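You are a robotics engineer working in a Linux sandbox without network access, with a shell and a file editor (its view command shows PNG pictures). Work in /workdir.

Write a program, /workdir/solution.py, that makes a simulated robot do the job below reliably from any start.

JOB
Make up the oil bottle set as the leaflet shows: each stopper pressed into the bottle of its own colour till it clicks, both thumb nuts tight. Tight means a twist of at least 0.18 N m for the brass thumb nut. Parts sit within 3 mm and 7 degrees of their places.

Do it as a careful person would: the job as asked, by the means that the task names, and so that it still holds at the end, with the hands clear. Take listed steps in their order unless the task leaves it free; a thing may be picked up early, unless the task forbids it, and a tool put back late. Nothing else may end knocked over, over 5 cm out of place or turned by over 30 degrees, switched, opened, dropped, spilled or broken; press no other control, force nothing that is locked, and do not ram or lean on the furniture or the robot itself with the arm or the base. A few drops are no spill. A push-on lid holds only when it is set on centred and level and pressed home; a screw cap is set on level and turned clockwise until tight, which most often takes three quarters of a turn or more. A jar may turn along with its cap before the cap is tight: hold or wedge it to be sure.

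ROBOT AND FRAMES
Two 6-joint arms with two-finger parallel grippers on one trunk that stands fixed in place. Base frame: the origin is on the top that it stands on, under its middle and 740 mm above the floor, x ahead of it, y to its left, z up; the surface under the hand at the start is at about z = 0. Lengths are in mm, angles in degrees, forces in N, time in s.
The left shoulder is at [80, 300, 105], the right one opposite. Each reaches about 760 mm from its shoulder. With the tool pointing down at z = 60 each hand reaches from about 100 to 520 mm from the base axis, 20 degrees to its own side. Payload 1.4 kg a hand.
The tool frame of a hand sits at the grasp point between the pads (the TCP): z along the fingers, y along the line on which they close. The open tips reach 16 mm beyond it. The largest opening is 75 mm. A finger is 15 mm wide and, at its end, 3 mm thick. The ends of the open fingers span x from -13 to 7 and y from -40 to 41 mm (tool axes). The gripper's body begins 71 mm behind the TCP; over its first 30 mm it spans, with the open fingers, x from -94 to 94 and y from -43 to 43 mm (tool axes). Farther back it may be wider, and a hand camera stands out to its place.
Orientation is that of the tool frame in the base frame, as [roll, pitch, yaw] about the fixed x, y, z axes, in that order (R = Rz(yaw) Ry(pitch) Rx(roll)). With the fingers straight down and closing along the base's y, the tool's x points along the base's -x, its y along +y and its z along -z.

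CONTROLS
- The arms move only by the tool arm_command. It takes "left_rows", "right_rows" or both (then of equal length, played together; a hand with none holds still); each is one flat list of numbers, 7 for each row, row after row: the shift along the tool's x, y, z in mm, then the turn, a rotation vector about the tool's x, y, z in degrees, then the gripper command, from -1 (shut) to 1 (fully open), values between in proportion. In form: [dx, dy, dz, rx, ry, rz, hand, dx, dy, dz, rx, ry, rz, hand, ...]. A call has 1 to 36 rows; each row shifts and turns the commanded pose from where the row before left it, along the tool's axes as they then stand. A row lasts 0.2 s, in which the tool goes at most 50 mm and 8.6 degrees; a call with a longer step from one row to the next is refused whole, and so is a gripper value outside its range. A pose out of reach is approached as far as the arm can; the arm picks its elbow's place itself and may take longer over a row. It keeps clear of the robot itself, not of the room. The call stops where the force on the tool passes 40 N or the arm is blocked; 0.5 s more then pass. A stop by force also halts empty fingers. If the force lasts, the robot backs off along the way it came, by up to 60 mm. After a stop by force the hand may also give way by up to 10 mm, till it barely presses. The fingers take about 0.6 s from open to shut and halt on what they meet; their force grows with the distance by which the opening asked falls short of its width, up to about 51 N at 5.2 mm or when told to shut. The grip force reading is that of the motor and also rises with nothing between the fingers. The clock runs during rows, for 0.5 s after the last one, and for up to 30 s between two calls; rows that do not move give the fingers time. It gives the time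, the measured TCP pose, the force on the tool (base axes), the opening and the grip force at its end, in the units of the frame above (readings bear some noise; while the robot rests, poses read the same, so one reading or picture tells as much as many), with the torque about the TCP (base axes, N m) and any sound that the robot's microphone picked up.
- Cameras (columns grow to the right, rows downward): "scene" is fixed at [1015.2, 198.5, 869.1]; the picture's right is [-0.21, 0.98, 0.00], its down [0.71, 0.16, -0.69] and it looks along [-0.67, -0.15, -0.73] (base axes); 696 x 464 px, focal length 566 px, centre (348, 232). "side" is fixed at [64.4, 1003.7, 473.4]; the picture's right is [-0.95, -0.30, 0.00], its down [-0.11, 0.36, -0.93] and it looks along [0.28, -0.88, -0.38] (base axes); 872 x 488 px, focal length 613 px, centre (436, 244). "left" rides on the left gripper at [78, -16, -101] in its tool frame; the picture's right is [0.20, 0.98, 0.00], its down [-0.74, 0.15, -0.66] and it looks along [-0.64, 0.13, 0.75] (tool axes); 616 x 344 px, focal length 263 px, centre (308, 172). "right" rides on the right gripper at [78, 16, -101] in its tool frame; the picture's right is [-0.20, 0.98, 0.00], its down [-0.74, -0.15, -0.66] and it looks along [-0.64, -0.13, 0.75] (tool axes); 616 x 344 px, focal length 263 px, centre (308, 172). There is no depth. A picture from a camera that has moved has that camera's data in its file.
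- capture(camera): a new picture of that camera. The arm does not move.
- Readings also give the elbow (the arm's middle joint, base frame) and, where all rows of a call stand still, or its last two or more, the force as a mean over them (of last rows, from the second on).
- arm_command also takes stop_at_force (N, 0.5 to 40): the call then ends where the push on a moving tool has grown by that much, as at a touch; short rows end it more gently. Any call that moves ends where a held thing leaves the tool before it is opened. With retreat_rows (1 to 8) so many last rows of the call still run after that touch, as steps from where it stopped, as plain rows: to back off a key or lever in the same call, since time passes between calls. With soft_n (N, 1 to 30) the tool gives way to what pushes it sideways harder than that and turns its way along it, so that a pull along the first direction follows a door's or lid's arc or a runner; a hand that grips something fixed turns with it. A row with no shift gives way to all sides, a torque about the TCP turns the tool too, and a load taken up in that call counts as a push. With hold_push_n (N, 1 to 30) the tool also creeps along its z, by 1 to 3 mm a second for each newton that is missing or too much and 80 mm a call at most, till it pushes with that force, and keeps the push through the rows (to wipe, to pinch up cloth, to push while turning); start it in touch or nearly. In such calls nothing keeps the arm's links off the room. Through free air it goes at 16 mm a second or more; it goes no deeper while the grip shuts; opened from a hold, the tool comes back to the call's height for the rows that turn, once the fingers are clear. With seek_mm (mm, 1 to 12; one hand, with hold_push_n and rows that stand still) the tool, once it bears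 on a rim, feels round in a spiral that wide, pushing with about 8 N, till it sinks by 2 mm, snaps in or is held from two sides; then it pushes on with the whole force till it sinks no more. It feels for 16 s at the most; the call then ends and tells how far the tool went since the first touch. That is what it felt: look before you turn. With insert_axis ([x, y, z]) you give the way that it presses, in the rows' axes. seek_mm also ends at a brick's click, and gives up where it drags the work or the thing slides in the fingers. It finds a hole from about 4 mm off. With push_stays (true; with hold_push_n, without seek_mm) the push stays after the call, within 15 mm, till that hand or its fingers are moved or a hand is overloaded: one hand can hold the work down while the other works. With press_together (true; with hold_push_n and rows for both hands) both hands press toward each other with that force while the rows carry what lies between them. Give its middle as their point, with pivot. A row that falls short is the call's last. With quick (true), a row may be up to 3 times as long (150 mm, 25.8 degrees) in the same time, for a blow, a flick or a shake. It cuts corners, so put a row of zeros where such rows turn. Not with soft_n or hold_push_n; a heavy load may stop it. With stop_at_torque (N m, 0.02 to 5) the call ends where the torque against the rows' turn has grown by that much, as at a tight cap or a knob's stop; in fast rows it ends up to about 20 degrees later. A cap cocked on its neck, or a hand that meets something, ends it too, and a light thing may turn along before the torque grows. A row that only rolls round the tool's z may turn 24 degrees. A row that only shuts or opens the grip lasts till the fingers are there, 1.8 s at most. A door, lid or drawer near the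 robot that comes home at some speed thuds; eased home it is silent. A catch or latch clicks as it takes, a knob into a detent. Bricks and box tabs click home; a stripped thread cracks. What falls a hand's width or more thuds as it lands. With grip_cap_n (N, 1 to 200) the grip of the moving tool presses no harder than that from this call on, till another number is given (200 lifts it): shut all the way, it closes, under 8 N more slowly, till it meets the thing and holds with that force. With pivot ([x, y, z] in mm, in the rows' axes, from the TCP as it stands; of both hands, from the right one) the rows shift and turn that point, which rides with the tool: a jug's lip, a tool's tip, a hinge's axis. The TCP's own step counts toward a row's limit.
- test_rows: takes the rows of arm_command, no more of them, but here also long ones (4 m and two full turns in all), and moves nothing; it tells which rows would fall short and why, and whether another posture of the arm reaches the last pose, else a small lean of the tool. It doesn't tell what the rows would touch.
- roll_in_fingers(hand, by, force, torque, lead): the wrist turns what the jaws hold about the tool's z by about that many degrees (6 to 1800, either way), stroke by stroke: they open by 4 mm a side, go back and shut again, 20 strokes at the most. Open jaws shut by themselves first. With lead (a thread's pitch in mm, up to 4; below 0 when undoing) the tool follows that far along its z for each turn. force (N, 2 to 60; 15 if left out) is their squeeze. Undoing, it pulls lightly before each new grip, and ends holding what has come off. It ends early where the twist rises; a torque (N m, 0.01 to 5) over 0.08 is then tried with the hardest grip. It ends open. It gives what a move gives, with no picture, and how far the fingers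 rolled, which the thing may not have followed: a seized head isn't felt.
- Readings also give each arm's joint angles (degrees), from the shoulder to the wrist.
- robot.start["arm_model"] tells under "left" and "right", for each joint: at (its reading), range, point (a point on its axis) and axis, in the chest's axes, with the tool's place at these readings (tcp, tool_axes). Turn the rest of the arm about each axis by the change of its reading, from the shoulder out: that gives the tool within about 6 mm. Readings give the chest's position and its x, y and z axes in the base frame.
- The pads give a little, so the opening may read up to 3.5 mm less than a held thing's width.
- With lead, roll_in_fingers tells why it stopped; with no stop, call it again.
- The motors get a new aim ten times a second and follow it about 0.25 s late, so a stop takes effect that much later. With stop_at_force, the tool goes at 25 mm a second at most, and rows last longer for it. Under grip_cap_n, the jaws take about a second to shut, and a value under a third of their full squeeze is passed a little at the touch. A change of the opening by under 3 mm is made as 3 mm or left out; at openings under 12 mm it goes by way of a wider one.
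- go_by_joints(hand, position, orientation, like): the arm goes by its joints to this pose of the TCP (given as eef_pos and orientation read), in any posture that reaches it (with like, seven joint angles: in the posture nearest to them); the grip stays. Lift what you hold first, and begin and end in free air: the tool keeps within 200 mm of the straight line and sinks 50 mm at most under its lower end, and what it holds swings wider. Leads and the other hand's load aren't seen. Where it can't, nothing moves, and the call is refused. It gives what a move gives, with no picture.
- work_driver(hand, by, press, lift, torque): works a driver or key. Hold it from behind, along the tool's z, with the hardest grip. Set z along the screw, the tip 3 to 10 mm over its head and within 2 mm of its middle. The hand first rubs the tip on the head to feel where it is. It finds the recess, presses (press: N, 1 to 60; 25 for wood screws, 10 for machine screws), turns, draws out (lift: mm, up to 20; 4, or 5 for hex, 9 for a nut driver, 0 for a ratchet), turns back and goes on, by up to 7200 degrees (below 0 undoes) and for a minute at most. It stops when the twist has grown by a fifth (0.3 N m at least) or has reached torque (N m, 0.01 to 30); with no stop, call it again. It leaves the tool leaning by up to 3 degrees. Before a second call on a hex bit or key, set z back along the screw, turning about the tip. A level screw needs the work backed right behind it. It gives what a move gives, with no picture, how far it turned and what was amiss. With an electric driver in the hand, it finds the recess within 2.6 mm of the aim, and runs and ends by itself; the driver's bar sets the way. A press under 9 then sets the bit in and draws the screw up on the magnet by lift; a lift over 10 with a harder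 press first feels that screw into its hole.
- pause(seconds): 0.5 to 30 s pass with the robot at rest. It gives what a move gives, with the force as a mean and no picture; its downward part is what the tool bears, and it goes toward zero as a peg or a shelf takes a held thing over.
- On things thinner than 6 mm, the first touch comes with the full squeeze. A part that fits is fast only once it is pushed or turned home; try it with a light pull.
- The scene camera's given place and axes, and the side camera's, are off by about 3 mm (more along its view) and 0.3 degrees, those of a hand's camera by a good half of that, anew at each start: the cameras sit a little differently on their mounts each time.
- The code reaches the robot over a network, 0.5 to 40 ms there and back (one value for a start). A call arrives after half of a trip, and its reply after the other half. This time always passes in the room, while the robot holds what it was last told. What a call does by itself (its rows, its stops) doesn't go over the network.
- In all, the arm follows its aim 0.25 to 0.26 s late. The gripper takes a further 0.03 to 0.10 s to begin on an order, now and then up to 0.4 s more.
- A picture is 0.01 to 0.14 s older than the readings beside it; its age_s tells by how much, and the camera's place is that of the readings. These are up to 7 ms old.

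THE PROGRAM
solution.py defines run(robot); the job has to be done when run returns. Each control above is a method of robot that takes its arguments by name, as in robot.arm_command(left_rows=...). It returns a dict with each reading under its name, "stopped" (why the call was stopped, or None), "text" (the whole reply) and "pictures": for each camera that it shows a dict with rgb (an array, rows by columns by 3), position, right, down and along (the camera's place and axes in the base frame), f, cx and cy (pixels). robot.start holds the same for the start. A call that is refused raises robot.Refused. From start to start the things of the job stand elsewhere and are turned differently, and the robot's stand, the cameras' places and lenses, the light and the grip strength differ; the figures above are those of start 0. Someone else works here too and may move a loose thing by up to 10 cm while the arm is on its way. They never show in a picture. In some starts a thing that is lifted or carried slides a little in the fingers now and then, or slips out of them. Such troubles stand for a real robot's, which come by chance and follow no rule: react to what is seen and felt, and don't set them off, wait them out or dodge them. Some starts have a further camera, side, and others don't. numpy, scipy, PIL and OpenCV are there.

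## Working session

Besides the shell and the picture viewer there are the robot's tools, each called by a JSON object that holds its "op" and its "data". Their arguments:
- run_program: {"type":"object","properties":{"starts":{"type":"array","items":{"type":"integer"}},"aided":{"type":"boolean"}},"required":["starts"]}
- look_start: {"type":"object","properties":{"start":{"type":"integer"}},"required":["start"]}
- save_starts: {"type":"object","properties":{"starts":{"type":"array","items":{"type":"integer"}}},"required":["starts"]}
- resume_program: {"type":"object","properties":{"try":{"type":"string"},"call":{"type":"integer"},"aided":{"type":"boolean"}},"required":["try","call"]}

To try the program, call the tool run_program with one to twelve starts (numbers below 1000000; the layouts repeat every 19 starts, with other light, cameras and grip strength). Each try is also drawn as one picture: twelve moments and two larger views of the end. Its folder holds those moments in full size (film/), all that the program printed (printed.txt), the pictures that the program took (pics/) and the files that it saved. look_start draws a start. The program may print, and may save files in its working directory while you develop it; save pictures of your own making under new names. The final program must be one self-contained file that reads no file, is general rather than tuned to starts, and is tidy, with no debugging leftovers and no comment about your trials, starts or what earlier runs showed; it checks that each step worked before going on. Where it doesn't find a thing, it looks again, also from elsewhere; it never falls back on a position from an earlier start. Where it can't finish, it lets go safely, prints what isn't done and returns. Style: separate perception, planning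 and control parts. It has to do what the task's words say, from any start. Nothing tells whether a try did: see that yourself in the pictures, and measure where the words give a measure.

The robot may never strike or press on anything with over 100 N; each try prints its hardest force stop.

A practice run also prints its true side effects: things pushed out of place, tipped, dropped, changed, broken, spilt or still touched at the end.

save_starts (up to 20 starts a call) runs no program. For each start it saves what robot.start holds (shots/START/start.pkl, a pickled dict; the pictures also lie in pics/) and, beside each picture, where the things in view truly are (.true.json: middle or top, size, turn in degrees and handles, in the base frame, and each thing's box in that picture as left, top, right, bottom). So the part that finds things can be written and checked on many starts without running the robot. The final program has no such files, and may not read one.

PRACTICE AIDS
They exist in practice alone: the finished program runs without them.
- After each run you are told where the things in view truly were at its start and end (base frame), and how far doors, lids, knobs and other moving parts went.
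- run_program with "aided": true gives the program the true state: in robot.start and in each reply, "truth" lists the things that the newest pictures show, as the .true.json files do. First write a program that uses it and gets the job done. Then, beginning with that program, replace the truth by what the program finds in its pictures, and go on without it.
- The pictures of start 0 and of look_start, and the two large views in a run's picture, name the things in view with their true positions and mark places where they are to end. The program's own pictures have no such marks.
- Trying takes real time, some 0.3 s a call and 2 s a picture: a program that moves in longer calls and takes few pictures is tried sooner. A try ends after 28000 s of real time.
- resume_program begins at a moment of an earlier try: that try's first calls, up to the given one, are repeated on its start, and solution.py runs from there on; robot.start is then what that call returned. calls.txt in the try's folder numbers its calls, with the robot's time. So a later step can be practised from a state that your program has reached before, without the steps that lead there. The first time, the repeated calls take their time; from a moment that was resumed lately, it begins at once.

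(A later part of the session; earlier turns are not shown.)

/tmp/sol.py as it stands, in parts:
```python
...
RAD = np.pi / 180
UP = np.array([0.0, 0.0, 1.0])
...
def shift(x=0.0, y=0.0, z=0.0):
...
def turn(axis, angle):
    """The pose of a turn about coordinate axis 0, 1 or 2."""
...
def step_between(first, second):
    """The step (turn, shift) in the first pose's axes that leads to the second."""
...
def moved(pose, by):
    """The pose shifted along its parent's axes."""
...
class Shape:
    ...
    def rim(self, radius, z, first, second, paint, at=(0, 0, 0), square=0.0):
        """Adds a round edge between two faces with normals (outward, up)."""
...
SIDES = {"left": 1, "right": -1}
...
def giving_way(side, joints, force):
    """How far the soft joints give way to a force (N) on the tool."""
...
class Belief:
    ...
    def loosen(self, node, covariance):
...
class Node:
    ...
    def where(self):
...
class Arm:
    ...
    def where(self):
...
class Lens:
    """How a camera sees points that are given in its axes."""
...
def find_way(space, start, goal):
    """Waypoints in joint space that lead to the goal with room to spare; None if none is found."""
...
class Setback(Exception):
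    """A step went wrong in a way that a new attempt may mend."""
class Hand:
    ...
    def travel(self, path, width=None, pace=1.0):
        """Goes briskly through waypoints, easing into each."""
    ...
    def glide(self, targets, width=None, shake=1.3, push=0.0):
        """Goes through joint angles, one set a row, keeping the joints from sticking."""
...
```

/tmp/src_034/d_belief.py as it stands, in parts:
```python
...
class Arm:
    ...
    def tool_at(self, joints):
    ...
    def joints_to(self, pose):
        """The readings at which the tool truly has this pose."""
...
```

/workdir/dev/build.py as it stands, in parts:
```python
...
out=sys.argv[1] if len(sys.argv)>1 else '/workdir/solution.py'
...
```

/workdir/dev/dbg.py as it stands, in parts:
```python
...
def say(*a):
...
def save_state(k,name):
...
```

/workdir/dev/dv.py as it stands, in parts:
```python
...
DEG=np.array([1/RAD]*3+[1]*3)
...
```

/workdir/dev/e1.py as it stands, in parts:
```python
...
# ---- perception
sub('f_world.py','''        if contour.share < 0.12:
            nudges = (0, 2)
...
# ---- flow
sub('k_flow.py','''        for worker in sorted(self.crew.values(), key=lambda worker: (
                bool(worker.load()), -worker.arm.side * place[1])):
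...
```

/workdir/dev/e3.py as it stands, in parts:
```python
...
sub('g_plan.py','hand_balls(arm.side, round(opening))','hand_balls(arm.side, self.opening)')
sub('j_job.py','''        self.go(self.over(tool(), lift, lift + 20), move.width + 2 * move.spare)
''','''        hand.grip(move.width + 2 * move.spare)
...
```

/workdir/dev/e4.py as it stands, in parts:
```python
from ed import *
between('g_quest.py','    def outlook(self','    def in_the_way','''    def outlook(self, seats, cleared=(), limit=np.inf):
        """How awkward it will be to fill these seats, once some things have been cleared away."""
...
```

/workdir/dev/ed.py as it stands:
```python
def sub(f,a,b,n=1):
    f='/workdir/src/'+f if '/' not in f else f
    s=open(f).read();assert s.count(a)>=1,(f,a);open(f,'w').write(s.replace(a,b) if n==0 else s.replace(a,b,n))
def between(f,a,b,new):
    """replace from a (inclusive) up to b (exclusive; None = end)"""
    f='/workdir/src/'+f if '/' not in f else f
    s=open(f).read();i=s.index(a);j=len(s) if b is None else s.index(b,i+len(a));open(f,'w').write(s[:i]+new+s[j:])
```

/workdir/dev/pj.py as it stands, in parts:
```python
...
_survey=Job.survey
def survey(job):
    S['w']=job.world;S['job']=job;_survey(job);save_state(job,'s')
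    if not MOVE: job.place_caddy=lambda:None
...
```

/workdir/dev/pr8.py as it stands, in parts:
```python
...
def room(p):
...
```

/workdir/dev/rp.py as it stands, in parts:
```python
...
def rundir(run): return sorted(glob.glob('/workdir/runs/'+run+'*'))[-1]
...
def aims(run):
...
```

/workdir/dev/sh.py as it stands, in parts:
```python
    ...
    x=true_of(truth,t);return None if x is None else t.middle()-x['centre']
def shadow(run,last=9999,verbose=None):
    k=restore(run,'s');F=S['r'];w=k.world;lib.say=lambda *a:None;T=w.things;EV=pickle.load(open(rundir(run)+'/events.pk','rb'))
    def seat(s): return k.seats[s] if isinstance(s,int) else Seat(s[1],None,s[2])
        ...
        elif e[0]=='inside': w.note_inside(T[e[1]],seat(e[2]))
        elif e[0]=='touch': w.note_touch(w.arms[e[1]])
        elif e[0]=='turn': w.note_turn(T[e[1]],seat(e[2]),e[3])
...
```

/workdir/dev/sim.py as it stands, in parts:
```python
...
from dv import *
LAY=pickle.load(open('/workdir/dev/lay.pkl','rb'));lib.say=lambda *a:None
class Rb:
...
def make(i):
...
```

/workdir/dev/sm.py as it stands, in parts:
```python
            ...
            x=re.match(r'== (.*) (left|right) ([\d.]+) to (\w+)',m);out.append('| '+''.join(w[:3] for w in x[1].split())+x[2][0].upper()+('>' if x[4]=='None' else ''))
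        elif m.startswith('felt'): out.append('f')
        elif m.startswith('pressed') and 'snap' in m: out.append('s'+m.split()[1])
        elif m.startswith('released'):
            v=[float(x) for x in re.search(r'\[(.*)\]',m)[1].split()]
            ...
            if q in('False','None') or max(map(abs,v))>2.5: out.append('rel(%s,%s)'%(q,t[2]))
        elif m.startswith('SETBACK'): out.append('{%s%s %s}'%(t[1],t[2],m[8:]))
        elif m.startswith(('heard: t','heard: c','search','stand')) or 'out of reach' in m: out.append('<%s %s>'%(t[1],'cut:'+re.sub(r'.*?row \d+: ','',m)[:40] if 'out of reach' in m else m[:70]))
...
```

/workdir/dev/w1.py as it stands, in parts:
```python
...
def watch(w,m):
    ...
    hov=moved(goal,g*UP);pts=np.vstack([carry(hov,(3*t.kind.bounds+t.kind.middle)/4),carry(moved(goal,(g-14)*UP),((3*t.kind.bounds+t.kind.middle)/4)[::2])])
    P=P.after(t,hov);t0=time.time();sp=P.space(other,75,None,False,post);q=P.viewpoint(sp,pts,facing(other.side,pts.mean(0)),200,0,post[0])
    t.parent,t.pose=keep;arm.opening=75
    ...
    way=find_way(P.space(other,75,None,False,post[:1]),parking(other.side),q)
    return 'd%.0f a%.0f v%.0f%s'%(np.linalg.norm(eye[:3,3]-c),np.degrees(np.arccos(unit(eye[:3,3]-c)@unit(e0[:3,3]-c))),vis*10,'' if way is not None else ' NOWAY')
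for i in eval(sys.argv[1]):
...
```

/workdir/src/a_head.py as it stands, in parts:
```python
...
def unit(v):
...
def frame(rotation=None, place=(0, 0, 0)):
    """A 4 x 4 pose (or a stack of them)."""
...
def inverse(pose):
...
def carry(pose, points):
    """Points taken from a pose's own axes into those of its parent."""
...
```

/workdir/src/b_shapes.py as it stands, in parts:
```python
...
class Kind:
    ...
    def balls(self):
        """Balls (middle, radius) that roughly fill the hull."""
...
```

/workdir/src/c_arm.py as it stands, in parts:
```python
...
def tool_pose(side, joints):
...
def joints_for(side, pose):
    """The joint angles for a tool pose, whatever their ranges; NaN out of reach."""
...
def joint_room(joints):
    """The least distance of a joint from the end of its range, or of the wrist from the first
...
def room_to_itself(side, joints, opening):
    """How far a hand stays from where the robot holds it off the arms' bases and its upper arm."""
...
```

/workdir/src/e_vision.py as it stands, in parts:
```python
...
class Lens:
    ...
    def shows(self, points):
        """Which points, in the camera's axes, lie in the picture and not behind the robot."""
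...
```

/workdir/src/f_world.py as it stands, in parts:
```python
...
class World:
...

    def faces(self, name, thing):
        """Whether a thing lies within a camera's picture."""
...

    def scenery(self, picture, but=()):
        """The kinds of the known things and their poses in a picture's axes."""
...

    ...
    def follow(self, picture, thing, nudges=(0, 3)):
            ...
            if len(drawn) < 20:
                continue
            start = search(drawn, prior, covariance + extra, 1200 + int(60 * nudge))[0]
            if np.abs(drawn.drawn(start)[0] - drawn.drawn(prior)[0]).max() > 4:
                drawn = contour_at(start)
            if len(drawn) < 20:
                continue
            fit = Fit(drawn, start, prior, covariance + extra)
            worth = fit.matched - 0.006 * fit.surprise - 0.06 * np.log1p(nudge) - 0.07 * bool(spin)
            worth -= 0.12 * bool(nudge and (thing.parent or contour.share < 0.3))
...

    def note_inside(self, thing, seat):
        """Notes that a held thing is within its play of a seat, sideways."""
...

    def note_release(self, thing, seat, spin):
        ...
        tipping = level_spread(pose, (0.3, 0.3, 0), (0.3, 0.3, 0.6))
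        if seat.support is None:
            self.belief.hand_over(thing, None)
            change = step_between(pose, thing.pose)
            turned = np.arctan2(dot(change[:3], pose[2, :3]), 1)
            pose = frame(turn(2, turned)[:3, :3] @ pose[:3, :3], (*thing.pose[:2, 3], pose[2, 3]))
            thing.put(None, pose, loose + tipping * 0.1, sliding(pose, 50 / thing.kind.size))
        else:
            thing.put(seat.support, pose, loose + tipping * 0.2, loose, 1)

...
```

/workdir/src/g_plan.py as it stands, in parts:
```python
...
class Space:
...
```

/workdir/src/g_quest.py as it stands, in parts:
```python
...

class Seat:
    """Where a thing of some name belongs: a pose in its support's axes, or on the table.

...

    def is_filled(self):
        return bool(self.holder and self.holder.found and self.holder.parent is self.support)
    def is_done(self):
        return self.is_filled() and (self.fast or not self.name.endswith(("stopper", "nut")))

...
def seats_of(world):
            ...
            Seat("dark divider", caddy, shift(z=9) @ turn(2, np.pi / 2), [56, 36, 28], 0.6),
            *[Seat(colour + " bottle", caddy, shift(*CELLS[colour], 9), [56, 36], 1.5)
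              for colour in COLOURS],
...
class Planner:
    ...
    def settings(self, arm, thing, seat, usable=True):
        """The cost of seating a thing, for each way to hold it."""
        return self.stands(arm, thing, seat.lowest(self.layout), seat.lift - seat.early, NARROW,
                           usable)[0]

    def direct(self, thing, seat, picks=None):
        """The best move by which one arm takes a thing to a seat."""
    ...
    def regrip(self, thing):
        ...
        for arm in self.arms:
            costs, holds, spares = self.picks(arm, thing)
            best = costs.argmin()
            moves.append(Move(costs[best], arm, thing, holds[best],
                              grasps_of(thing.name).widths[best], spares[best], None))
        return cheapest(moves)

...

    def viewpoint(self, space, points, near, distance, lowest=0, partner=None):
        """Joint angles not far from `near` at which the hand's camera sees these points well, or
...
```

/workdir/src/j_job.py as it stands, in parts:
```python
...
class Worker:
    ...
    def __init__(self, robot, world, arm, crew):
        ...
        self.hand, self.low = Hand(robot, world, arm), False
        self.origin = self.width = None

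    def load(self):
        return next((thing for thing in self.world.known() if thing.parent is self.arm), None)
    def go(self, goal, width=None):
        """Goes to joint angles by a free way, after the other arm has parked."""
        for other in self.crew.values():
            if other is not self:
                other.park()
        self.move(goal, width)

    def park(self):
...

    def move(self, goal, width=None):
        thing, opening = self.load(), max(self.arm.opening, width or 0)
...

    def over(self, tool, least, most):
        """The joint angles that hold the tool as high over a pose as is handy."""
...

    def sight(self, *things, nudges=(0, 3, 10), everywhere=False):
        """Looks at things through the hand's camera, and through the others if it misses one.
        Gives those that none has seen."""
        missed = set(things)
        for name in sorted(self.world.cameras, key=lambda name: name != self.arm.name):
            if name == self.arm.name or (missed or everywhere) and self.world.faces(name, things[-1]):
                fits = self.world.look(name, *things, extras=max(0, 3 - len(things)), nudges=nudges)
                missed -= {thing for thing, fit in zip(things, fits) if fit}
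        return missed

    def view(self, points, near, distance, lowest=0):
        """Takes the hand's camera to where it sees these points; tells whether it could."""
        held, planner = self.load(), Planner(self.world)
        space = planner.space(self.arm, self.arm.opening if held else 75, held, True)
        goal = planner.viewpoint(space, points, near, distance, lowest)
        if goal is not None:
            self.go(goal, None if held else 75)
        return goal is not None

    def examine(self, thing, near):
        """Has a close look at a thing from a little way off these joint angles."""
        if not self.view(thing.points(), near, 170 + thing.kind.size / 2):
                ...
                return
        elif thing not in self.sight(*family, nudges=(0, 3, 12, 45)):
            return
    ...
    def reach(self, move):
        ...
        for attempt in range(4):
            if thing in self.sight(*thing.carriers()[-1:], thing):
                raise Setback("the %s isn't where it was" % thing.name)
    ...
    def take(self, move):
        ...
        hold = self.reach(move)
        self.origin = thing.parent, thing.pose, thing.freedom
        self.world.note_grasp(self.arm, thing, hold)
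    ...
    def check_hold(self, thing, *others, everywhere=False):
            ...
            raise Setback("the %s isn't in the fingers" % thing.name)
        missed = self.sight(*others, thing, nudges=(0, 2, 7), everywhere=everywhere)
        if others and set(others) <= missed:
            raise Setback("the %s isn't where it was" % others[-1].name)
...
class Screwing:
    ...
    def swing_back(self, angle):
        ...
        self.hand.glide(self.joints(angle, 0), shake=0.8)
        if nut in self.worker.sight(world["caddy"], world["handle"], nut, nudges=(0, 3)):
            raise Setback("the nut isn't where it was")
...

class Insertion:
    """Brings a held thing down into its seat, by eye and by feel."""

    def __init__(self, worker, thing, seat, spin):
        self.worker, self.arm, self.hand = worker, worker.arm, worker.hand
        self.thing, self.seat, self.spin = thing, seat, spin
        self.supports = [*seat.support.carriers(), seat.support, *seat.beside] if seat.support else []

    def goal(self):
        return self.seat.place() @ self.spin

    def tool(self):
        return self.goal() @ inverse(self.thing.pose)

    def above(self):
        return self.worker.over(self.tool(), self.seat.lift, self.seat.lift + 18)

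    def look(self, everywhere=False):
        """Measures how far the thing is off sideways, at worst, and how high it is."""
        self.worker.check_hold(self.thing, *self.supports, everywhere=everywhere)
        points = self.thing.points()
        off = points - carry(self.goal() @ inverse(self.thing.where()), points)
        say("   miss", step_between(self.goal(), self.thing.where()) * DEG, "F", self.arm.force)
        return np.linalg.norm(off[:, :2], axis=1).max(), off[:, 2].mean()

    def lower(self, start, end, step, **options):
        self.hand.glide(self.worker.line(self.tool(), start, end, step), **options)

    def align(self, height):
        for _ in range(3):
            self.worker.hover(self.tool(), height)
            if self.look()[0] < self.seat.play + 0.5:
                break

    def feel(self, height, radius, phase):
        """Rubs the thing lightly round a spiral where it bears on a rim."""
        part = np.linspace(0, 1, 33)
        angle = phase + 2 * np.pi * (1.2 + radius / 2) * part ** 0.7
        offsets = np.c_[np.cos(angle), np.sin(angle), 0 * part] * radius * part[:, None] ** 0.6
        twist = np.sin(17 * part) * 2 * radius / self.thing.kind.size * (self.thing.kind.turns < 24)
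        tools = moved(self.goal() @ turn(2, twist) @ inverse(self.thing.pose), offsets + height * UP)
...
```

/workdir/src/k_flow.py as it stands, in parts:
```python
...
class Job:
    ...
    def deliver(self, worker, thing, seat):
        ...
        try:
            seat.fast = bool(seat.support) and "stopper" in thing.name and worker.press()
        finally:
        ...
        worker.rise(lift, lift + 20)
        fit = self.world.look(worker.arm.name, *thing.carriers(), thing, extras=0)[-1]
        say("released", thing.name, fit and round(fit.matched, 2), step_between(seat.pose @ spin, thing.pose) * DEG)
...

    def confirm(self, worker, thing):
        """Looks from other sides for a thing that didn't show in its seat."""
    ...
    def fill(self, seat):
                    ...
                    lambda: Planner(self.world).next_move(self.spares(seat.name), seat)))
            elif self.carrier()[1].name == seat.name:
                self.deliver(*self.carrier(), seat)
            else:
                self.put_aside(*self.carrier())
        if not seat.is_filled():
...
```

```bash
cd /workdir && cat > /tmp/e.py <<'EOF'
import sys; sys.path.insert(0,'/workdir/dev')
from ed import *
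between('g_quest.py','    def viewpoint(',None,'''    def best_view(self, space, points, joints, costs, balls=np.zeros((0, 4))):
        """Of joint angles with their costs, those from which the hand's camera sees the most of
        some points, past the things and some balls; None if none has room."""
        best = np.argsort(costs)[:600]
        best = best[space.clearance(joints[best]) > 32][:40]
        camera = self.world.cameras[space.arm.name]
        lens = camera.lens(space.opening)
        others = [(kind, inverse(back)) for kind, back, _ in space.obstacles
                  if np.median(kind.distance(carry(back, points))) > 2]
        held = [(space.load[0], inverse(camera.pose) @ space.load[1])] if space.load else []
        for k in best:
            back = inverse(space.arm.tool_at(joints[k]) @ camera.pose)
            shown, lens.balls = carry(back, points), np.c_[carry(back, balls[:, :3]), 0.85 * balls[:, 3]]
            things = held + [(kind, back @ pose) for kind, pose in others]
            costs[k] += 6 * (1 - np.mean(lens.shows(shown) & unhidden(shown, things)))
        return joints[best[costs[best].argmin()]] if len(best) else None

    def viewpoint(self, space, points, near, distance, lowest=0):
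        """Joint angles not far from `near` at which the hand's camera sees these points well."""
        random = np.random.default_rng(self.world.pictures_taken)
        joints = near + random.normal(size=(6000, 6)) / JOINT_WEIGHTS * random.uniform(0, 0.5, (6000, 1))
        joints = joints[joint_room(joints) > 2 * RAD]
        tools = space.arm.tool_at(joints)
        seen = carry(inverse(tools @ self.world.cameras[space.arm.name].pose), points.mean(0))
        costs = (2 * joint_distance(joints, near) + 9 * (tools[:, 2, 3] < lowest)
                 + 2 * np.abs(np.log(np.linalg.norm(seen, axis=1) / distance))
                 + 3 * np.linalg.norm((unit(seen) - unit((0, -0.1, 1))) * (0.6, 1, 1), axis=1))
        if space.most_lean:
            costs += 9 * (space.lean(joints) > space.most_lean - 3 * RAD)
        return self.best_view(space, points, joints, costs)

    def vantage(self, arm, points, postures):
        """Joint angles at which an idle hand's camera sees, from another side, the points at which
        the other hand works in these postures."""
        random, count = np.random.default_rng(self.world.pictures_taken), 60000
        camera, other, target = self.world.cameras[arm.name], self.world.partner(arm), points.mean(0)
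        distance = random.uniform(170, 400, count)
        seen = unit(random.uniform((-0.85, -0.45, 1), (0.85, 0.25, 1), (count, 3))) * distance[:, None]
        axes = Rotation.random(count, random).as_matrix()
        eyes = frame(axes, target - np.einsum("nij,nj->ni", axes, seen))
        tools = eyes @ inverse(camera.pose)
        keep = (tools[:, 2, 3] > 130) & (np.linalg.norm(tools[:, :3, 3] - target, axis=1) > 130)
        keep[keep] = joint_room(joints_for(arm.side, tools[keep])) > 0
        joints, sights = arm.joints_to(tools[keep]), unit(eyes[keep, :3, 3] - target)
        rival = other.tool_at(postures[0]) @ self.world.cameras[other.name].pose
        costs = (5 * np.log(distance[keep]) + 3 * (sights @ unit(rival[:3, 3] - target)) ** 2
                 + 0.3 * np.nan_to_num(joint_distance(joints, parking(arm.side)))
                 + 9 * (joint_room(joints) < 3 * RAD))
        return self.best_view(self.space(arm, 75, postures=postures), points, joints, costs,
                              self.world.robot_balls(other, postures[0]))
''')
sub('/workdir/dev/w1.py',"sp=P.space(other,75,None,False,post);q=P.viewpoint(sp,pts,facing(other.side,pts.mean(0)),200,0,post[0])","q=P.vantage(other,pts,post);t0=time.time()-t0")
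sub('/workdir/dev/w1.py',"'d%.0f a%.0f v%.0f%s'%(","'%.0fs d%.0f a%.0f v%.0f%s'%(t0,")
EOF
python /tmp/e.py; cd dev && (timeout 550 python w1.py "[1,7]" & timeout 550 python w1.py "[4,12]"; wait)
```

```text
4 [210. -20.] div 0s d301 a81 v8 | div 0s d312 a77 v10 | bot 0s d275 a86 v8 | bot 0s d242 a89 v9 | bot 0s d281 a93 v9 | bot 0s d285 a93 v9 | col 0s d243 a80 v9 | col 0s d258 a81 v6 | col 0s d236 a71 v3 | col 0s d236 a74 v5 | sto 0s d216 a76 v9 | sto 0s d235 a112 v9 | sto 0s d213 a78 v8 | sto 0s d210 a82 v9 | han 0s d243 a110 v10 | nut 0s d219 a88 v9 | nut 0s d218 a109 v9
1 [210.  40.] div 0s d275 a68 v8 | div none | bot 0s d254 a81 v10 | bot 0s d247 a76 v10 | bot 0s d254 a109 v10 | bot 0s d265 a104 v10 | col 0s d273 a76 v6 | col 0s d244 a75 v7 | col 0s d290 a88 v8 | col 0s d244 a111 v10 | sto 0s d238 a113 v9 | sto 0s d213 a119 v8 | sto 0s d235 a81 v9 | sto 0s d223 a112 v8 | han 0s d237 a80 v10 | nut 0s d215 a102 v10 | nut 0s d268 a107 v10
7 [ 402. -244.] div 0s d260 a82 v10 | div 0s d309 a76 v10 | bot 0s d234 a87 v10 | bot 0s d251 a87 v10 | bot 0s d285 a93 v10 | bot 0s d249 a88 v10 | col 0s d258 a84 v8 | col 0s d244 a105 v9 | col 0s d301 a94 v9 | col 0s d254 a93 v10 | sto 0s d244 a93 v9 | sto 0s d277 a96 v8 | sto 0s d242 a87 v8 | han 0s d241 a98 v10 | nut 0s d231 a74 v10 | nut 0s d230 a80 v8
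12 [210.  20.] div 0s d305 a87 v10 | div 0s d306 a60 v8 | bot 0s d253 a88 v8 | bot 0s d244 a98 v10 | bot 0s d285 a84 v10 | bot 0s d244 a118 v10 | col 0s d278 a70 v6 | col 0s d236 a62 v8 | col 0s d287 a60 v9 | col 0s d267 a103 v9 | sto 0s d238 a119 v9 | sto 0s d236 a122 v9 | sto 0s d261 a123 v9 | sto 0s d228 a117 v9 | han 0s d243 a102 v10 | nut 0s d213 a81 v8 | nut 0s d264 a96 v9
```

```bash
cd /workdir && grep -n -B3 -A3 "robot's body" runs/034_start20/say.txt | cut -c1-220 | head -40; cat > /tmp/q.py <<'EOF'
import sys; sys.path.insert(0,'/workdir/dev')
from rp import *
for n,h,Q,q,F,T,r in aims('034_start20'):
    if "robot's body" in r['text']:
        print(n,h,[l for l in r['text'].split('\n') if 'body' in l]);print(' now',(q/RAD).round(1),room_to_itself(SIDES[h],q,26).round(1),r[h+'_eef_pos'],r[h+'_orientation'])
        for x in Q[:6]: print('  ',(x/RAD).round(1),room_to_itself(SIDES[h],x,26).round(1),tool_pose(SIDES[h],x)[:3,3].round())
        break
EOF
python /tmp/q.py
```

```text
184-896 #570 p252   down 2.6
185-901 #571 p252   pressed 11 [] [175.3 11.9 161.3] [0.4 0.0 -1.8]
186-906 #572 p252   pressed 15 [] [174.1 11.9 161.2] [0.3 0.2 -1.3]
187:908 #573 p252 left hand out of reach, approached as far as the arm can: row 5 (row 5: the arm would meet the robot's body; short by 10.0 mm and 3.0 degrees)
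188-910 #574 p252   pressed 19 [] [173.0 10.7 160.7] [0.3 1.1 1.7]
189:912 #575 p252 left hand out of reach, approached as far as the arm can: row 6 (row 6: the arm would meet the robot's body; short by 23.0 mm and 5.0 degrees)
190-913 #576 p252   pressed 23 [] [173.1 9.8 160.5] [1.3 1.1 2.6]
191:915 #577 p252 left hand out of reach, approached as far as the arm can: row 5 (row 5: the arm would meet the robot's body; short by 19.0 mm and 4.0 degrees)
192-917 #578 p252   pressed 27 [] [172.8 9.7 160.8] [1.1 2.7 -1.5]
193:919 #579 p252 left hand out of reach, approached as far as the arm can: row 5 (row 5: the arm would meet the robot's body; short by 11.0 mm and 3.0 degrees) heard: snap
194-920 #580 p252   pressed 31 ['snap'] [174.3 11.3 159.3] [1.3 1.6 -0.9]
195-924 #584 p253 released white stopper 0.6 [-0.3 0.3 -0.0 1.3 -0.3 1.7]
196-928 #587 p254 == handle left 1.0 to caddy [0.0 0.0 184.2] hold [0.0 -25.0 0.0 -3.9 0.0 12.9]
573 left ["left hand out of reach, approached as far as the arm can: row 5 (row 5: the arm would meet the robot's body; short by 10.0 mm and 3.0 degrees)"]
 now [-87.8 -35.5  61.9 -95.5  40.3  15. ] 97.6 [169.7, 11.7, 150.9] [-175.8, 74.2, 138.7]
   [-87.1 -35.1  63.2 -92.8  40.2  14.3] 79.7 [173.  23. 131.]
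   [-87.3 -34.5  64.9 -88.1  39.1  14.5] 54.8 [169.  38. 102.]
   [-87.1 -33.2  66.1 -82.8  38.5  14.2] 30.2 [167.  58.  75.]
   [-87.3 -32.9  67.4 -79.7  37.7  14.4] 14.1 [164.  71.  58.]
   [-87.1 -32.3  67.6 -77.8  37.6  14.2] 5.7 [164.  79.  50.]
   [-87.3 -32.6  67.8 -78.1  37.4  14.4] 6.1 [163.  79.  50.]
```

```bash
cd /workdir && cat > /tmp/e.py <<'EOF'
import sys; sys.path.insert(0,'/workdir/dev')
from ed import *
between('j_job.py','    def sight(self','    def view(self','''    def sight(self, *things, nudges=(0, 3, 10), everywhere=False):
        """Looks at things through the cameras that are near them, and through the others if one
        isn't seen.  Tells for each whether it is there; None without a good view of it."""
        world, verdicts = self.world, dict.fromkeys(things)
        for name in sorted(world.cameras, key=lambda name: (name != self.arm.name, name not in SIDES)):
            reach = np.inf if everywhere or not all(verdicts.values()) else 420
            if name == self.arm.name or world.faces(name, things[-1], reach):
                fits = world.look(name, *things, extras=max(0, 3 - len(things)), nudges=nudges)
                for thing, fit in zip(things, fits):
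                    if fit is not None:
                        verdicts[thing] = bool(verdicts[thing] or fit)
        return list(verdicts.values())

    def watch(self, points, postures):
        """Takes the idle hand's camera to where it sees the other hand's work from the side."""
        goal = Planner(self.world).vantage(self.arm, points, postures)
        way = None if goal is None else self.way_to(goal, 75)
        if way is not None:
            self.hand.travel(way, 75)

''')
between('j_job.py','    def move(self, goal','    def over(self','''    def way_to(self, goal, width=None):
        space = Planner(self.world).space(self.arm, max(self.arm.opening, width or 0), self.load(), True,
                                          [self.world.partner(self.arm).joints])
        return find_way(space, self.hand.joints(), goal) if joint_room(goal) > -0.5 * RAD else None

    def move(self, goal, width=None):
        way = self.way_to(goal, width)
        if way is None:
            raise Setback("no free way for the %s arm" % self.arm.name)
        self.hand.travel(way, width, 0.7 if self.load() else 1.0)

''')
sub('j_job.py','''        for other in self.crew.values():
            if other is not self:
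                other.park()
        self.move(goal, width)
''','''        self.partner().park()
        self.move(goal, width)
''')
sub('j_job.py','''    def load(self):''','''    def partner(self):
        return self.crew[self.world.partner(self.arm)]

    def load(self):''')
sub('j_job.py',"elif thing not in self.sight(*family, nudges=(0, 3, 12, 45)):","elif self.sight(*family, nudges=(0, 3, 12, 45))[-1]:")
sub('j_job.py',"if thing in self.sight(*thing.carriers()[-1:], thing):","if not self.sight(*thing.carriers()[-1:], thing)[-1]:")
sub('j_job.py','''        missed = self.sight(*others, thing, nudges=(0, 2, 7), everywhere=everywhere)
        if others and set(others) <= missed:''','''        seen = self.sight(*others, thing, nudges=(0, 2, 7), everywhere=everywhere)
        if others and not any(seen[:-1]):''')
sub('j_job.py','if nut in self.worker.sight(world["caddy"], world["handle"], nut, nudges=(0, 3)):','if not self.worker.sight(world["caddy"], world["handle"], nut, nudges=(0, 3))[-1]:')
between('j_job.py','class Insertion:',None,'''class Insertion:
    """Brings a held thing down into its seat, by eye and by feel."""

    PECKS = 14

    def __init__(self, worker, thing, seat, spin):
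        self.worker, self.world, self.arm, self.hand = worker, worker.world, worker.arm, worker.hand
        self.thing, self.seat, self.spin, self.aside = thing, seat, spin, np.eye(4)
        self.supports = [*seat.support.carriers(), seat.support, *seat.beside] if seat.support else []

    def goal(self):
        return self.seat.place() @ self.aside @ self.spin

    def tool(self):
        return self.goal() @ inverse(self.thing.pose)

    def above(self):
        return self.worker.over(self.tool(), self.seat.lift, self.seat.lift + 18)

    def offsets(self):
        """How far points all over the thing lie from where they are to go."""
        points = self.thing.points()
        return points - carry(self.goal() @ inverse(self.thing.where()), points)

    def height(self):
        return self.offsets()[:, 2].mean()

    def miss(self):
        return np.linalg.norm(self.offsets()[:, :2], axis=1).max()

    def look(self, everywhere=False):
        self.worker.check_hold(self.thing, *self.supports, everywhere=everywhere)
        say("   miss", step_between(self.goal(), self.thing.where()) * DEG, "F", self.arm.force)

    def call_witness(self):
        """Has the other hand's camera watch, as one camera tells little about depth."""
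        gate = self.seat.gates[0]
        postures = self.arm.joints_to(moved(self.tool(), np.outer((gate + 4, 0, gate + 50), UP)))
        if np.isfinite(postures[0]).all():
            points = self.thing.points() - self.offsets()
            self.worker.partner().watch(np.vstack([points + (gate + 4) * UP, points[::2] + (gate - 10) * UP]),
                                        postures[np.isfinite(postures).all(1)])

    def lower(self, end, step):
        self.hand.glide(self.worker.line(self.tool(), self.height(), end, step))

    def align(self, height):
        for _ in range(3):
            self.worker.hover(self.tool(), height)
            self.look()
            if self.miss() < self.seat.play + 0.5:
                break

    def pattern(self, number):
        """How far aside to aim in this try: not at all at first, then along a widening spiral."""
        radius = (self.seat.play + 0.4) * np.sqrt(max(number - 1, 0))
        twist = np.sin(4.1 * number) * radius / self.thing.kind.size * (self.thing.kind.turns < 24)
        return shift(radius * np.cos(2.4 * number), radius * np.sin(2.4 * number)) @ turn(2, twist)

    def pass_gate(self, gate):
        """Gets the thing past one rim.  Where it bears on it, it is lifted and aimed anew."""
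        over = gate + 4
        for number in range(self.PECKS):
            if not over - 1.5 < self.height() < over + 5:
                self.lower(over, 5)
            self.aside = self.pattern(number)
            if number or gate == self.seat.gates[0]:
                self.align(over)
            self.lower(max(gate - 9, -2), 1.3)
            self.world.note_touch(self.arm)
            if self.height() < gate - 4:
                self.look()
            say("  gate", gate, number, "height %.1f" % self.height())
            if self.height() < gate - 4:
                self.aside = np.eye(4)
                return self.world.note_inside(self.thing, self.seat)
            over = np.clip(self.height(), gate, gate + 6) + 4
            self.world.note_bump(self.thing, self.seat)
        self.worker.clumsy = True
        raise Setback("the %s doesn't go in" % self.thing.name)

    def carry_out(self):
        self.worker.go(self.above())
        if self.seat.gates:
            self.call_witness()
        self.look(everywhere=bool(self.supports))
        self.worker.low = True
        for gate in self.seat.gates:
            self.pass_gate(gate)
        rests = self.seat.support and not self.seat.early
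        self.lower(self.seat.early - (4.5 if rests else 2), 3.5)
        self.world.note_touch(self.arm)
        self.look()
        height = self.height() - self.seat.early
        say("  down %.1f" % height)
        if height > 7 or rests and (height < -3 or self.miss() > 5):
            raise Setback("the %s doesn't come to rest in its place" % self.thing.name)
''')
sub('j_job.py',"self.origin = self.width = None","self.origin, self.width, self.clumsy = None, None, False")
sub('j_job.py',"self.origin = thing.parent, thing.pose, thing.freedom","self.origin, self.clumsy = (thing.parent, thing.pose, thing.freedom), False")
between('f_world.py','    def faces(self','    def scenery','''    def faces(self, name, thing, reach):
        """Whether a thing lies within a camera's picture, and no farther off than so much."""
        camera = self.cameras[name]
        points = carry(inverse(camera.where()), thing.points())
        return Lens(camera.data, []).shows(points).any() and np.linalg.norm(points.mean(0)) < reach

''')
sub('f_world.py','''    def note_inside(self''','''    def note_bump(self, thing, seat):
        """Allows for what may shift when a held thing bears on the rim of a seat."""
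        self.belief.loosen(thing, thing.freedom * 0.5)
        self.belief.loosen(seat.support, seat.support.freedom * 0.1)

    def note_inside(self''')
sub('g_quest.py',"shift(*CELLS[colour], 9), [56, 36], 1.5)","shift(*CELLS[colour], 9), [54, 34], 1.5)")
between('g_quest.py','        return self.stands(arm, thing, seat.lowest','    def direct','''        pose = seat.lowest(self.layout)
        costs, holds = self.stands(arm, thing, pose, seat.lift - seat.early, NARROW, usable)
        return costs + 6 * cramped(arm, pose @ holds) if seat.is_pressed() else costs

''')
sub('g_quest.py','''class Seat:''','''def cramped(arm, tools):
    """Whether an arm lacks the room for the command that presses down hard at these poses."""
    joints = np.nan_to_num(arm.joints_to(tools))
    joints -= giving_way(arm.side, joints, 25 * UP)
    return (joint_room(joints) < 0) | (room_to_itself(arm.side, joints, 26) < 12)


class Seat:''')
sub('g_quest.py','''    def is_filled(self):''','''    def is_pressed(self):
        return bool(self.support) and self.name.endswith("stopper")

    def is_filled(self):''')
sub('g_quest.py','''(self.fast or not self.name.endswith(("stopper", "nut")))''','''(self.fast or not (self.is_pressed() or self.name == "nut"))''')
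sub('g_quest.py','''            costs, holds, spares = self.picks(arm, thing)
            best = costs.argmin()
            moves.append(Move(costs[best], arm, thing, holds[best],
                              grasps_of(thing.name).widths[best], spares[best], None))''','''            costs, holds, spares = self.picks(arm, thing)
            costs += 6 * cramped(arm, self.layout[thing] @ holds)
            best = costs.argmin()
            moves.append(Move(costs[best], arm, thing, holds[best],
                              grasps_of(thing.name).widths[best], spares[best], None))''')
sub('k_flow.py','''seat.fast = bool(seat.support) and "stopper" in thing.name and worker.press()''','''seat.fast = seat.is_pressed() and worker.press()''')
between('k_flow.py','        fit = self.world.look(worker.arm.name, *thing.carriers()','    def confirm','''        if seat.support is None:
            fit = self.world.look(worker.arm.name, thing, extras=0)[0]
            self.world.recheck(self.world.picture, thing, fit)
        elif worker.sight(*thing.carriers(), thing, nudges=(0, 3))[-1] is False:
            say("released unseen", thing.name)
            self.confirm(worker, thing)

''')
sub('k_flow.py','''            elif self.carrier()[1].name == seat.name:
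                self.deliver(*self.carrier(), seat)
            else:
                self.put_aside(*self.carrier())''','''                continue
            worker, thing = self.carrier()
            if thing.name != seat.name:
                self.put_aside(worker, thing)
            elif worker.clumsy and is_loose(thing):
                self.put_aside(worker, thing, seat)
            else:
                self.deliver(worker, thing, seat)''')
# event log
open('/workdir/dev/pj.py','a').write('''
depth=[0];EV=open('events2.pk','wb') if os.path.exists('/workdir/solution.py') and '/runs/' in os.getcwd() else None
ix=lambda t:None if t is None else S['w'].things.index(t)
def st(s): return S['job'].seats.index(s) if s in S['job'].seats else ('spot',s.name,s.pose)
def hook(name,make):
    f=getattr(World,name)
    def g(s,*a,**kw):
        if not depth[0] and S.get('logging') and EV: pickle.dump(make(s,*a,**kw),EV);EV.flush()
        depth[0]+=1
        try: return f(s,*a,**kw)
        finally: depth[0]-=1
    setattr(World,name,g)
hook('read',lambda s,r:('read',S['r'].n))
hook('look',lambda s,n,*f,**kw:('look',S['r'].n+1,n,[ix(t) for t in f],kw))
hook('inspect',lambda s,n:('inspect',S['r'].n+1,n))
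hook('recheck',lambda s,p,t,f:('recheck',ix(t)))
hook('judge',lambda s,t,f:('judge',ix(t)))
hook('lose',lambda s,t:('lose',ix(t)))
hook('note_grasp',lambda s,a,t,h:('grasp',a.name,ix(t),h))
hook('note_release',lambda s,t,seat,spin:('release',ix(t),st(seat),spin))
hook('note_inside',lambda s,t,seat:('inside',ix(t),st(seat)))
hook('note_bump',lambda s,t,seat:('bump',ix(t),st(seat)))
hook('note_touch',lambda s,a:('touch',a.name))
hook('note_turn',lambda s,t,seat,a:('turn',ix(t),st(seat),a))
''')
sub('/workdir/dev/pj.py',"_survey(job);save_state(job,'s')","_survey(job);save_state(job,'s');S['logging']=True")
sub('/workdir/dev/sh.py',"EV=pickle.load(open(rundir(run)+'/events.pk','rb'))","EV=events(run)")
sub('/workdir/dev/sh.py',"def shadow(","""def events(run):
    if os.path.exists(rundir(run)+'/events.pk'): return pickle.load(open(rundir(run)+'/events.pk','rb'))
    f=open(rundir(run)+'/events2.pk','rb');out=[]
    while True:
        try: out.append(pickle.load(f))
        except EOFError: return out
def shadow(""")
sub('/workdir/dev/sh.py',"        elif e[0]=='touch'","        elif e[0]=='bump': w.note_bump(T[e[1]],seat(e[2]))\n        elif e[0]=='touch'")
sub('/workdir/dev/sm.py',"        elif m.startswith('felt'): out.append('f')","        elif m.startswith('gate'):\n            x=m.split()\n            if float(x[4])>=float(x[1])-4: out.append('b')")
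between('/workdir/dev/sm.py',"        elif m.startswith('released'):","        elif m.startswith('SETBACK')","        elif m.startswith('released'): out.append('unseen(%s)'%t[2])\n")
EOF
python /tmp/e.py; python dev/build.py /tmp/sol.py; cat dev/lib.py dev/dv.py; cat dev/q3.py
```

```text
2826 lines; 50 long
import glob,os
os.environ['OPENBLAS_NUM_THREADS']='1'
for _f in sorted(glob.glob('/workdir/src/[a-z]_*.py')): exec(compile(open(_f).read(),_f,'exec'))
import sys; sys.path.insert(0,'/workdir/dev')
import lib
from lib import *
import pickle,time,json
from m import mont
np.set_printoptions(precision=2,suppress=True,linewidth=170)
DEG=np.array([1/RAD]*3+[1]*3)
def overlay(pic,items,S=2):
    im=cv2.resize((255*(pic.rgb/255)**.75).astype(np.uint8),None,fx=S,fy=S,interpolation=cv2.INTER_CUBIC)
    for it in items:
        c,p=it[:2];col=it[2] if len(it)>2 else (0,255,255)
        if len(c):
            for u in c.drawn(p)[0]: cv2.circle(im,tuple(np.round((u+.5)*S-.5).astype(int)),1 if S>2.5 else 0,col,-1)
    return im
def truth_pose(t):
    n=t['name'];c=np.array(t['centre'],float);Rz=turn(2,t['yaw']*RAD)
    if 'stopper' in n: return shift(*c)@Rz@turn(1,t['tilt']*RAD)@shift(z=-1)
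    z=6 if 'divider' in n else 23 if 'handle' in n else 0
    return shift(c[0],c[1],z if t['tilt']==0 and t['foot_top_z'][0]<24 else t['foot_top_z'][0])@Rz
from rp import *
k=restore(sys.argv[1],sys.argv[2])
_fw=lib.find_way
class Stop(BaseException): pass
def fw(space,a,b):
    r=_fw(space,a,b)
    if r is None:
        print('NOWAY',fm(a/RAD),fm(b/RAD),'room',joint_room(np.array([a,b]))/RAD)
        g=space.gaps(np.array([a,b]))
        for x in g: o=np.argsort(x)[:4];print([(int(i)-LINK_COUNT,round(x[i],1)) for i in o],len(x)-LINK_COUNT)
        pickle.dump((a,b),open('/tmp/ab.pk','wb'));S['space']=space;S['ab']=a,b
        raise Stop
    return r
lib.find_way=fw
try:
    for _ in range(3):
        if not k.attempt(k.complete,k.open_seats()[0]): break
except Stop: pass
```

```bash
cd /workdir && cat solution.py && rm -rf /tmp/src_035 && cp -r src /tmp/src_035
```

```text
import sys; sys.path.insert(0,'/workdir/dev')
from pj import run
```

{"op": "run_program", "data": {"starts": [21,25,26,27], "aided": true}}

```text
start 21: the program ran to its end; ended at 2443 s after 1287 calls; force stops 0; side effects: none; picture: runs/035_start21/film.png
truly, at the start (base frame, mm): oak caddy middle [248.0, 31.0, 105.0], turned 39.0 degrees; pale divider middle [296.0, 264.0, 34.0], turned -83.0 degrees; dark divider middle [343.0, 271.0, 34.0], turned -83.0 degrees; oak handle middle [493.0, 302.0, 29.0], turned -87.0 degrees; green oil bottle middle [204.0, -403.0, 64.0], turned 43.0 degrees; cork drip collar middle [414.0, 21.0, 6.0], turned -6.0 degrees; black oil bottle middle [522.0, -309.0, 64.0], turned 13.0 degrees; cork drip collar middle [460.0, -474.0, 6.0], turned -110.0 degrees; white oil bottle middle [519.0, -159.0, 64.0], turned 132.0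 degrees; cork drip collar middle [324.0, -186.0, 6.0], turned 84.0 degrees; blue oil bottle middle [416.0, -143.0, 64.0], turned 30.0 degrees; cork drip collar middle [81.0, -64.0, 6.0], turned -173.0 degrees; brass thumb nut middle [231.0, 275.0, 8.0], turned 94.0 degrees; brass thumb nut middle [190.0, 215.0, 8.0], turned -27.0 degrees; green stopper middle [507.0, 85.0, 13.0], turned 156.0 degrees; black stopper middle [437.0, 119.0, 14.0], turned -123.0 degrees
truly, at the end (base frame, mm): oak caddy middle [213.0, 2.0, 105.0], turned -53.0 degrees; pale divider middle [213.0, 2.0, 38.0], turned -53.0 degrees; dark divider middle [213.0, 2.0, 38.0], turned -143.0 degrees; oak handle middle [213.0, 2.0, 191.0], turned -53.0 degrees; green oil bottle middle [219.0, 44.0, 74.0], turned 124.0 degrees; cork drip collar middle [257.0, -3.0, 106.0], turned -15.0 degrees; black oil bottle middle [255.0, -3.0, 74.0], turned 126.0 degrees; cork drip collar middle [221.0, 42.0, 106.0], turned -53.0 degrees; white oil bottle middle [171.0, 9.0, 74.0], turned -143.0 degrees; cork drip collar middle [209.0, -39.0, 106.0], turned 162.0 degrees; blue oil bottle middle [207.0, -40.0, 74.0], turned -55.0 degrees; cork drip collar middle [172.0, 10.0, 107.0], turned 180.0 degrees; brass thumb nut middle [262.0, -64.0, 205.0], turned 65.0 degrees; brass thumb nut middle [164.0, 68.0, 205.0], turned -144.0 degrees; green stopper middle [219.0, 44.0, 140.0], turned 90.0 degrees; black stopper middle [255.0, -3.0, 140.0], turned 44.0 degrees
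Setback: the right arm was stopped in row 8 (right hand): the held thing left the tool; the commanded pose is now the measured one
Setback: the right arm was stopped in row 25 (right hand): the held thing left the tool; the commanded pose is now the measured one
Setback: the blue stopper doesn't go in
Setback: the left arm was stopped in row 6 (left hand): the held thing left the tool; the commanded pose is now the measured one
The set is made up.

start 25: the program ran to its end; ended at 2285 s after 1192 calls; force stops 0; side effects: none; picture: runs/035_start25/film.png
truly, at the start (base frame, mm): oak caddy middle [396.0, 256.0, 105.0], turned -89.0 degrees; pale divider middle [289.0, 471.0, 34.0], turned -92.0 degrees; dark divider middle [337.0, 470.0, 34.0], turned -92.0 degrees; oak handle middle [494.0, 514.0, 29.0], turned -74.0 degrees; green oil bottle middle [392.0, 5.0, 64.0], turned -141.0 degrees; cork drip collar middle [180.0, 230.0, 6.0], turned -83.0 degrees; black oil bottle middle [367.0, -123.0, 64.0], turned 115.0 degrees; cork drip collar middle [523.0, 98.0, 6.0], turned 54.0 degrees; white oil bottle middle [174.0, -81.0, 64.0], turned 91.0 degrees; cork drip collar middle [477.0, 20.0, 6.0], turned -26.0 degrees; blue oil bottle middle [280.0, -18.0, 64.0], turned -85.0 degrees; cork drip collar middle [508.0, -128.0, 6.0], turned 71.0 degrees; brass thumb nut middle [164.0, 476.0, 8.0], turned -62.0 degrees; brass thumb nut middle [516.0, 652.0, 8.0], turned 125.0 degrees; green stopper middle [225.0, 301.0, 13.0], turned -146.0 degrees; black stopper middle [546.0, 271.0, 14.0], turned -159.0 degrees
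truly, at the end (base frame, mm): oak caddy middle [213.0, 64.0, 105.0], turned -33.0 degrees; pale divider middle [212.0, 64.0, 38.0], turned 147.0 degrees; dark divider middle [213.0, 64.0, 38.0], turned -122.0 degrees; oak handle middle [213.0, 63.0, 191.0], turned 147.0 degrees; green oil bottle middle [204.0, 103.0, 74.0], turned -123.0 degrees; cork drip collar middle [252.0, 72.0, 106.0], turned -70.0 degrees; black oil bottle middle [253.0, 73.0, 74.0], turned 56.0 degrees; cork drip collar middle [204.0, 103.0, 107.0], turned -114.0 degrees; white oil bottle middle [172.0, 57.0, 74.0], turned 147.0 degrees; cork drip collar middle [223.0, 25.0, 106.0], turned -59.0 degrees; blue oil bottle middle [222.0, 23.0, 74.0], turned -123.0 degrees; cork drip collar middle [172.0, 57.0, 107.0], turned -158.0 degrees; brass thumb nut middle [143.0, 108.0, 205.0], turned -121.0 degrees; brass thumb nut middle [282.0, 20.0, 205.0], turned 3.0 degrees; green stopper middle [204.0, 103.0, 140.0], turned 81.0 degrees; black stopper middle [253.0, 73.0, 140.0], turned 65.0 degrees
Setback: the left hand doesn't get to the caddy
Setback: the right arm was stopped in row 17 (right hand): the arm was blocked (forearm on something outside); the commanded pose is now the measured one
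The set is made up.

start 26: the program ran to its end; ended at 2070 s after 1084 calls; force stops 0; side effects: none; picture: runs/035_start26/film.png
truly, at the start (base frame, mm): oak caddy middle [402.0, -244.0, 105.0], turned -151.0 degrees; pale divider middle [296.0, -16.0, 34.0], turned -90.0 degrees; dark divider middle [344.0, -16.0, 34.0], turned -90.0 degrees; oak handle middle [495.0, 37.0, 29.0], turned -110.0 degrees; green oil bottle middle [633.0, -351.0, 64.0], turned -36.0 degrees; cork drip collar middle [415.0, -578.0, 6.0], turned -139.0 degrees; black oil bottle middle [191.0, -661.0, 64.0], turned -106.0 degrees; cork drip collar middle [213.0, -361.0, 6.0], turned 26.0 degrees; white oil bottle middle [323.0, -571.0, 64.0], turned 108.0 degrees; cork drip collar middle [92.0, -472.0, 6.0], turned 23.0 degrees; blue oil bottle middle [316.0, -478.0, 64.0], turned 70.0 degrees; cork drip collar middle [553.0, -563.0, 6.0], turned 52.0 degrees; brass thumb nut middle [225.0, -172.0, 8.0], turned -146.0 degrees; brass thumb nut middle [144.0, 129.0, 8.0], turned 119.0 degrees; green stopper middle [264.0, 124.0, 14.0], turned 138.0 degrees; black stopper middle [396.0, 146.0, 14.0], turned -105.0 degrees
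truly, at the end (base frame, mm): oak caddy middle [401.0, -243.0, 105.0], turned -152.0 degrees; pale divider middle [401.0, -243.0, 38.0], turned -152.0 degrees; dark divider middle [401.0, -243.0, 38.0], turned 118.0 degrees; oak handle middle [400.0, -244.0, 191.0], turned -152.0 degrees; green oil bottle middle [444.0, -256.0, 74.0], turned 28.0 degrees; cork drip collar middle [363.0, -232.0, 106.0], turned -81.0 degrees; black oil bottle middle [391.0, -282.0, 74.0], turned -62.0 degrees; cork drip collar middle [443.0, -255.0, 106.0], turned 176.0 degrees; white oil bottle middle [415.0, -204.0, 74.0], turned 118.0 degrees; cork drip collar middle [390.0, -282.0, 106.0], turned -172.0 degrees; blue oil bottle middle [363.0, -230.0, 74.0], turned 118.0 degrees; cork drip collar middle [415.0, -203.0, 106.0], turned -22.0 degrees; brass thumb nut middle [328.0, -281.0, 205.0], turned 111.0 degrees; brass thumb nut middle [473.0, -205.0, 205.0], turned -24.0 degrees; green stopper middle [444.0, -256.0, 140.0], turned 113.0 degrees; black stopper middle [391.0, -282.0, 140.0], turned -130.0 degrees
Setback: that is out of the right arm's reach
The set is made up.

start 27: the program ran to its end; ended at 1438 s after 824 calls; force stops 0; side effects: none; picture: runs/035_start27/film.png
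truly, at the start (base frame, mm): oak caddy middle [379.0, 131.0, 105.0], turned -161.0 degrees; pale divider middle [245.0, 350.0, 34.0], turned -84.0 degrees; dark divider middle [293.0, 355.0, 34.0], turned -84.0 degrees; oak handle middle [500.0, 348.0, 29.0], turned -82.0 degrees; green oil bottle middle [300.0, -339.0, 64.0], turned -130.0 degrees; cork drip collar middle [378.0, -236.0, 6.0], turned -69.0 degrees; black oil bottle middle [356.0, -145.0, 64.0], turned 56.0 degrees; cork drip collar middle [516.0, -219.0, 6.0], turned 119.0 degrees; white oil bottle middle [206.0, -210.0, 64.0], turned 179.0 degrees; cork drip collar middle [532.0, -70.0, 6.0], turned -34.0 degrees; blue oil bottle middle [120.0, 14.0, 64.0], turned -5.0 degrees; cork drip collar middle [400.0, -16.0, 6.0], turned -155.0 degrees; brass thumb nut middle [310.0, 477.0, 8.0], turned 66.0 degrees; green stopper middle [421.0, 559.0, 14.0], turned -72.0 degrees; black stopper middle [280.0, 528.0, 14.0], turned -22.0 degrees; white stopper middle [568.0, 325.0, 14.0], turned 59.0 degrees
truly, at the end (base frame, mm): oak caddy middle [258.0, 3.0, 105.0], turned -89.0 degrees; pale divider middle [258.0, 2.0, 38.0], turned 91.0 degrees; oak handle middle [500.0, 348.0, 29.0], turned -82.0 degrees; green oil bottle middle [291.0, 34.0, 75.0], turned -89.0 degrees; cork drip collar middle [291.0, -26.0, 106.0], turned 20.0 degrees; black oil bottle middle [290.0, -26.0, 74.0], turned 91.0 degrees; cork drip collar middle [230.0, -29.0, 106.0], turned 31.0 degrees; white oil bottle middle [240.0, 30.0, 99.0], turned -89.0 degrees; cork drip collar middle [254.0, 29.0, 128.0], turned 2.0 degrees; blue oil bottle middle [229.0, -28.0, 74.0], turned 1.0 degrees; cork drip collar middle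 [294.0, 35.0, 107.0], turned -165.0 degrees; brass thumb nut middle [192.0, 152.0, 8.0], turned -74.0 degrees; brass thumb nut middle [310.0, 477.0, 8.0], turned 66.0 degrees; green stopper middle [293.0, 34.0, 141.0], turned 37.0 degrees; black stopper middle [290.0, -26.0, 140.0], turned 154.0 degrees; white stopper middle [314.0, -199.0, 12.0], turned 66.0 degrees
Setback: the left hand doesn't get to the caddy
Setback: the white stopper doesn't come to rest in its place
Setback: the white stopper doesn't come to rest in its place
Setback: the white stopper doesn't come to rest in its place
Setback: the white stopper doesn't come to rest in its place
Setback: the white stopper doesn't come to rest in its place
Setback: the white stopper doesn't come to rest in its place
Setback: the white stopper doesn't come to rest in its place
Not done: the white stopper isn't in place.
Not done: the handle isn't in place.
Not done: the nut isn't in place.
Not done: the nut isn't in place.
```

```bash
cd /workdir && python dev/sm.py 035
```

```text
035_start21 2371s <#9 stand [210.0 -0.0 0.0] -50.00000000000001> | cadL> | paldivL | dardivL | blabotR | grebotR | blubotR | whibotR {#261p121 the right arm was stopped in row 8 (right hand): the held thing left the tool; the commanded pose is now the measured one} | whibotR | colL | colR <#376 heard: thud stopped in row 25 (right hand): the held thing left the to> {#377p175 the right arm was stopped in row 25 (right hand): the held thing left the tool; the commanded pose is now the measured one} | colL | colR | colR | blastoL s15 | grestoL s27 | blustoL b b b b b b b b b b b b b b {#693p319 the blue stopper doesn't go in} | blustoL s15 | whistoL s15 | hanL | nutL {#846p387 the left arm was stopped in row 6 (left hand): the held thing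 left the tool; the commanded pose is now the measured one} | nutL FL110 | nutR T0.36 FR115 T0.35
035_start25 2288s <#14 stand [210.0 60.0 0.0] -30.000000000000004> | blubotR> | cadL> {#46p18 the left hand doesn't get to the caddy} <#59 stand [210.0 60.0 0.0] -30.000000000000004> | cadL> | paldivL | dardivL | blabotL | grebotL | blubotR | whibotL | colL {#350p161 the right arm was stopped in row 17 (right hand): the arm was blocked (forearm on something outside); the commanded pose is now the measured one} | colL | colL | colR | blastoL s23 | grestoL s15 | blustoL s11 | whistoR | whistoR s23 | hanL | nutL FL95 | nutL T0.32 FL119 T0.37
035_start26 2065s | paldivR | dardivR | blabotR | grebotR | blubotR | whibotR | colR | colR | colR | colR | blastoR s11 | grestoL s19 | blustoR {#505p238 that is out of the right arm's reach} | blustoR s15 | whistoR s11 | hanR | nutR FR115 | nutR T0.33 FR115 T0.31
035_start27 1417s <#9 stand [250.0 0.0 0.0] -90.00000000000001> | cadL> {#20p8 the left hand doesn't get to the caddy} <#33 stand [250.0 0.0 0.0] -90.00000000000001> | cadR> | paldivL | dardivL | blabotR | grebotR | blubotR | whibotR | colR | colL | colR | colR | blastoL s15 | grestoL s19 | blustoL s19 | whistoL> | whistoR b b b b b {#654p307 the white stopper doesn't come to rest in its place} {#678p322 the white stopper doesn't come to rest in its place} {#702p337 the white stopper doesn't come to rest in its place} {#726p352 the white stopper doesn't come to rest in its place} {#751p367 the white stopper doesn't come to rest in its place} {#775p382 the white stopper doesn't come to rest in its place} {#800p397 the white stopper doesn't come to rest in its place}
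```

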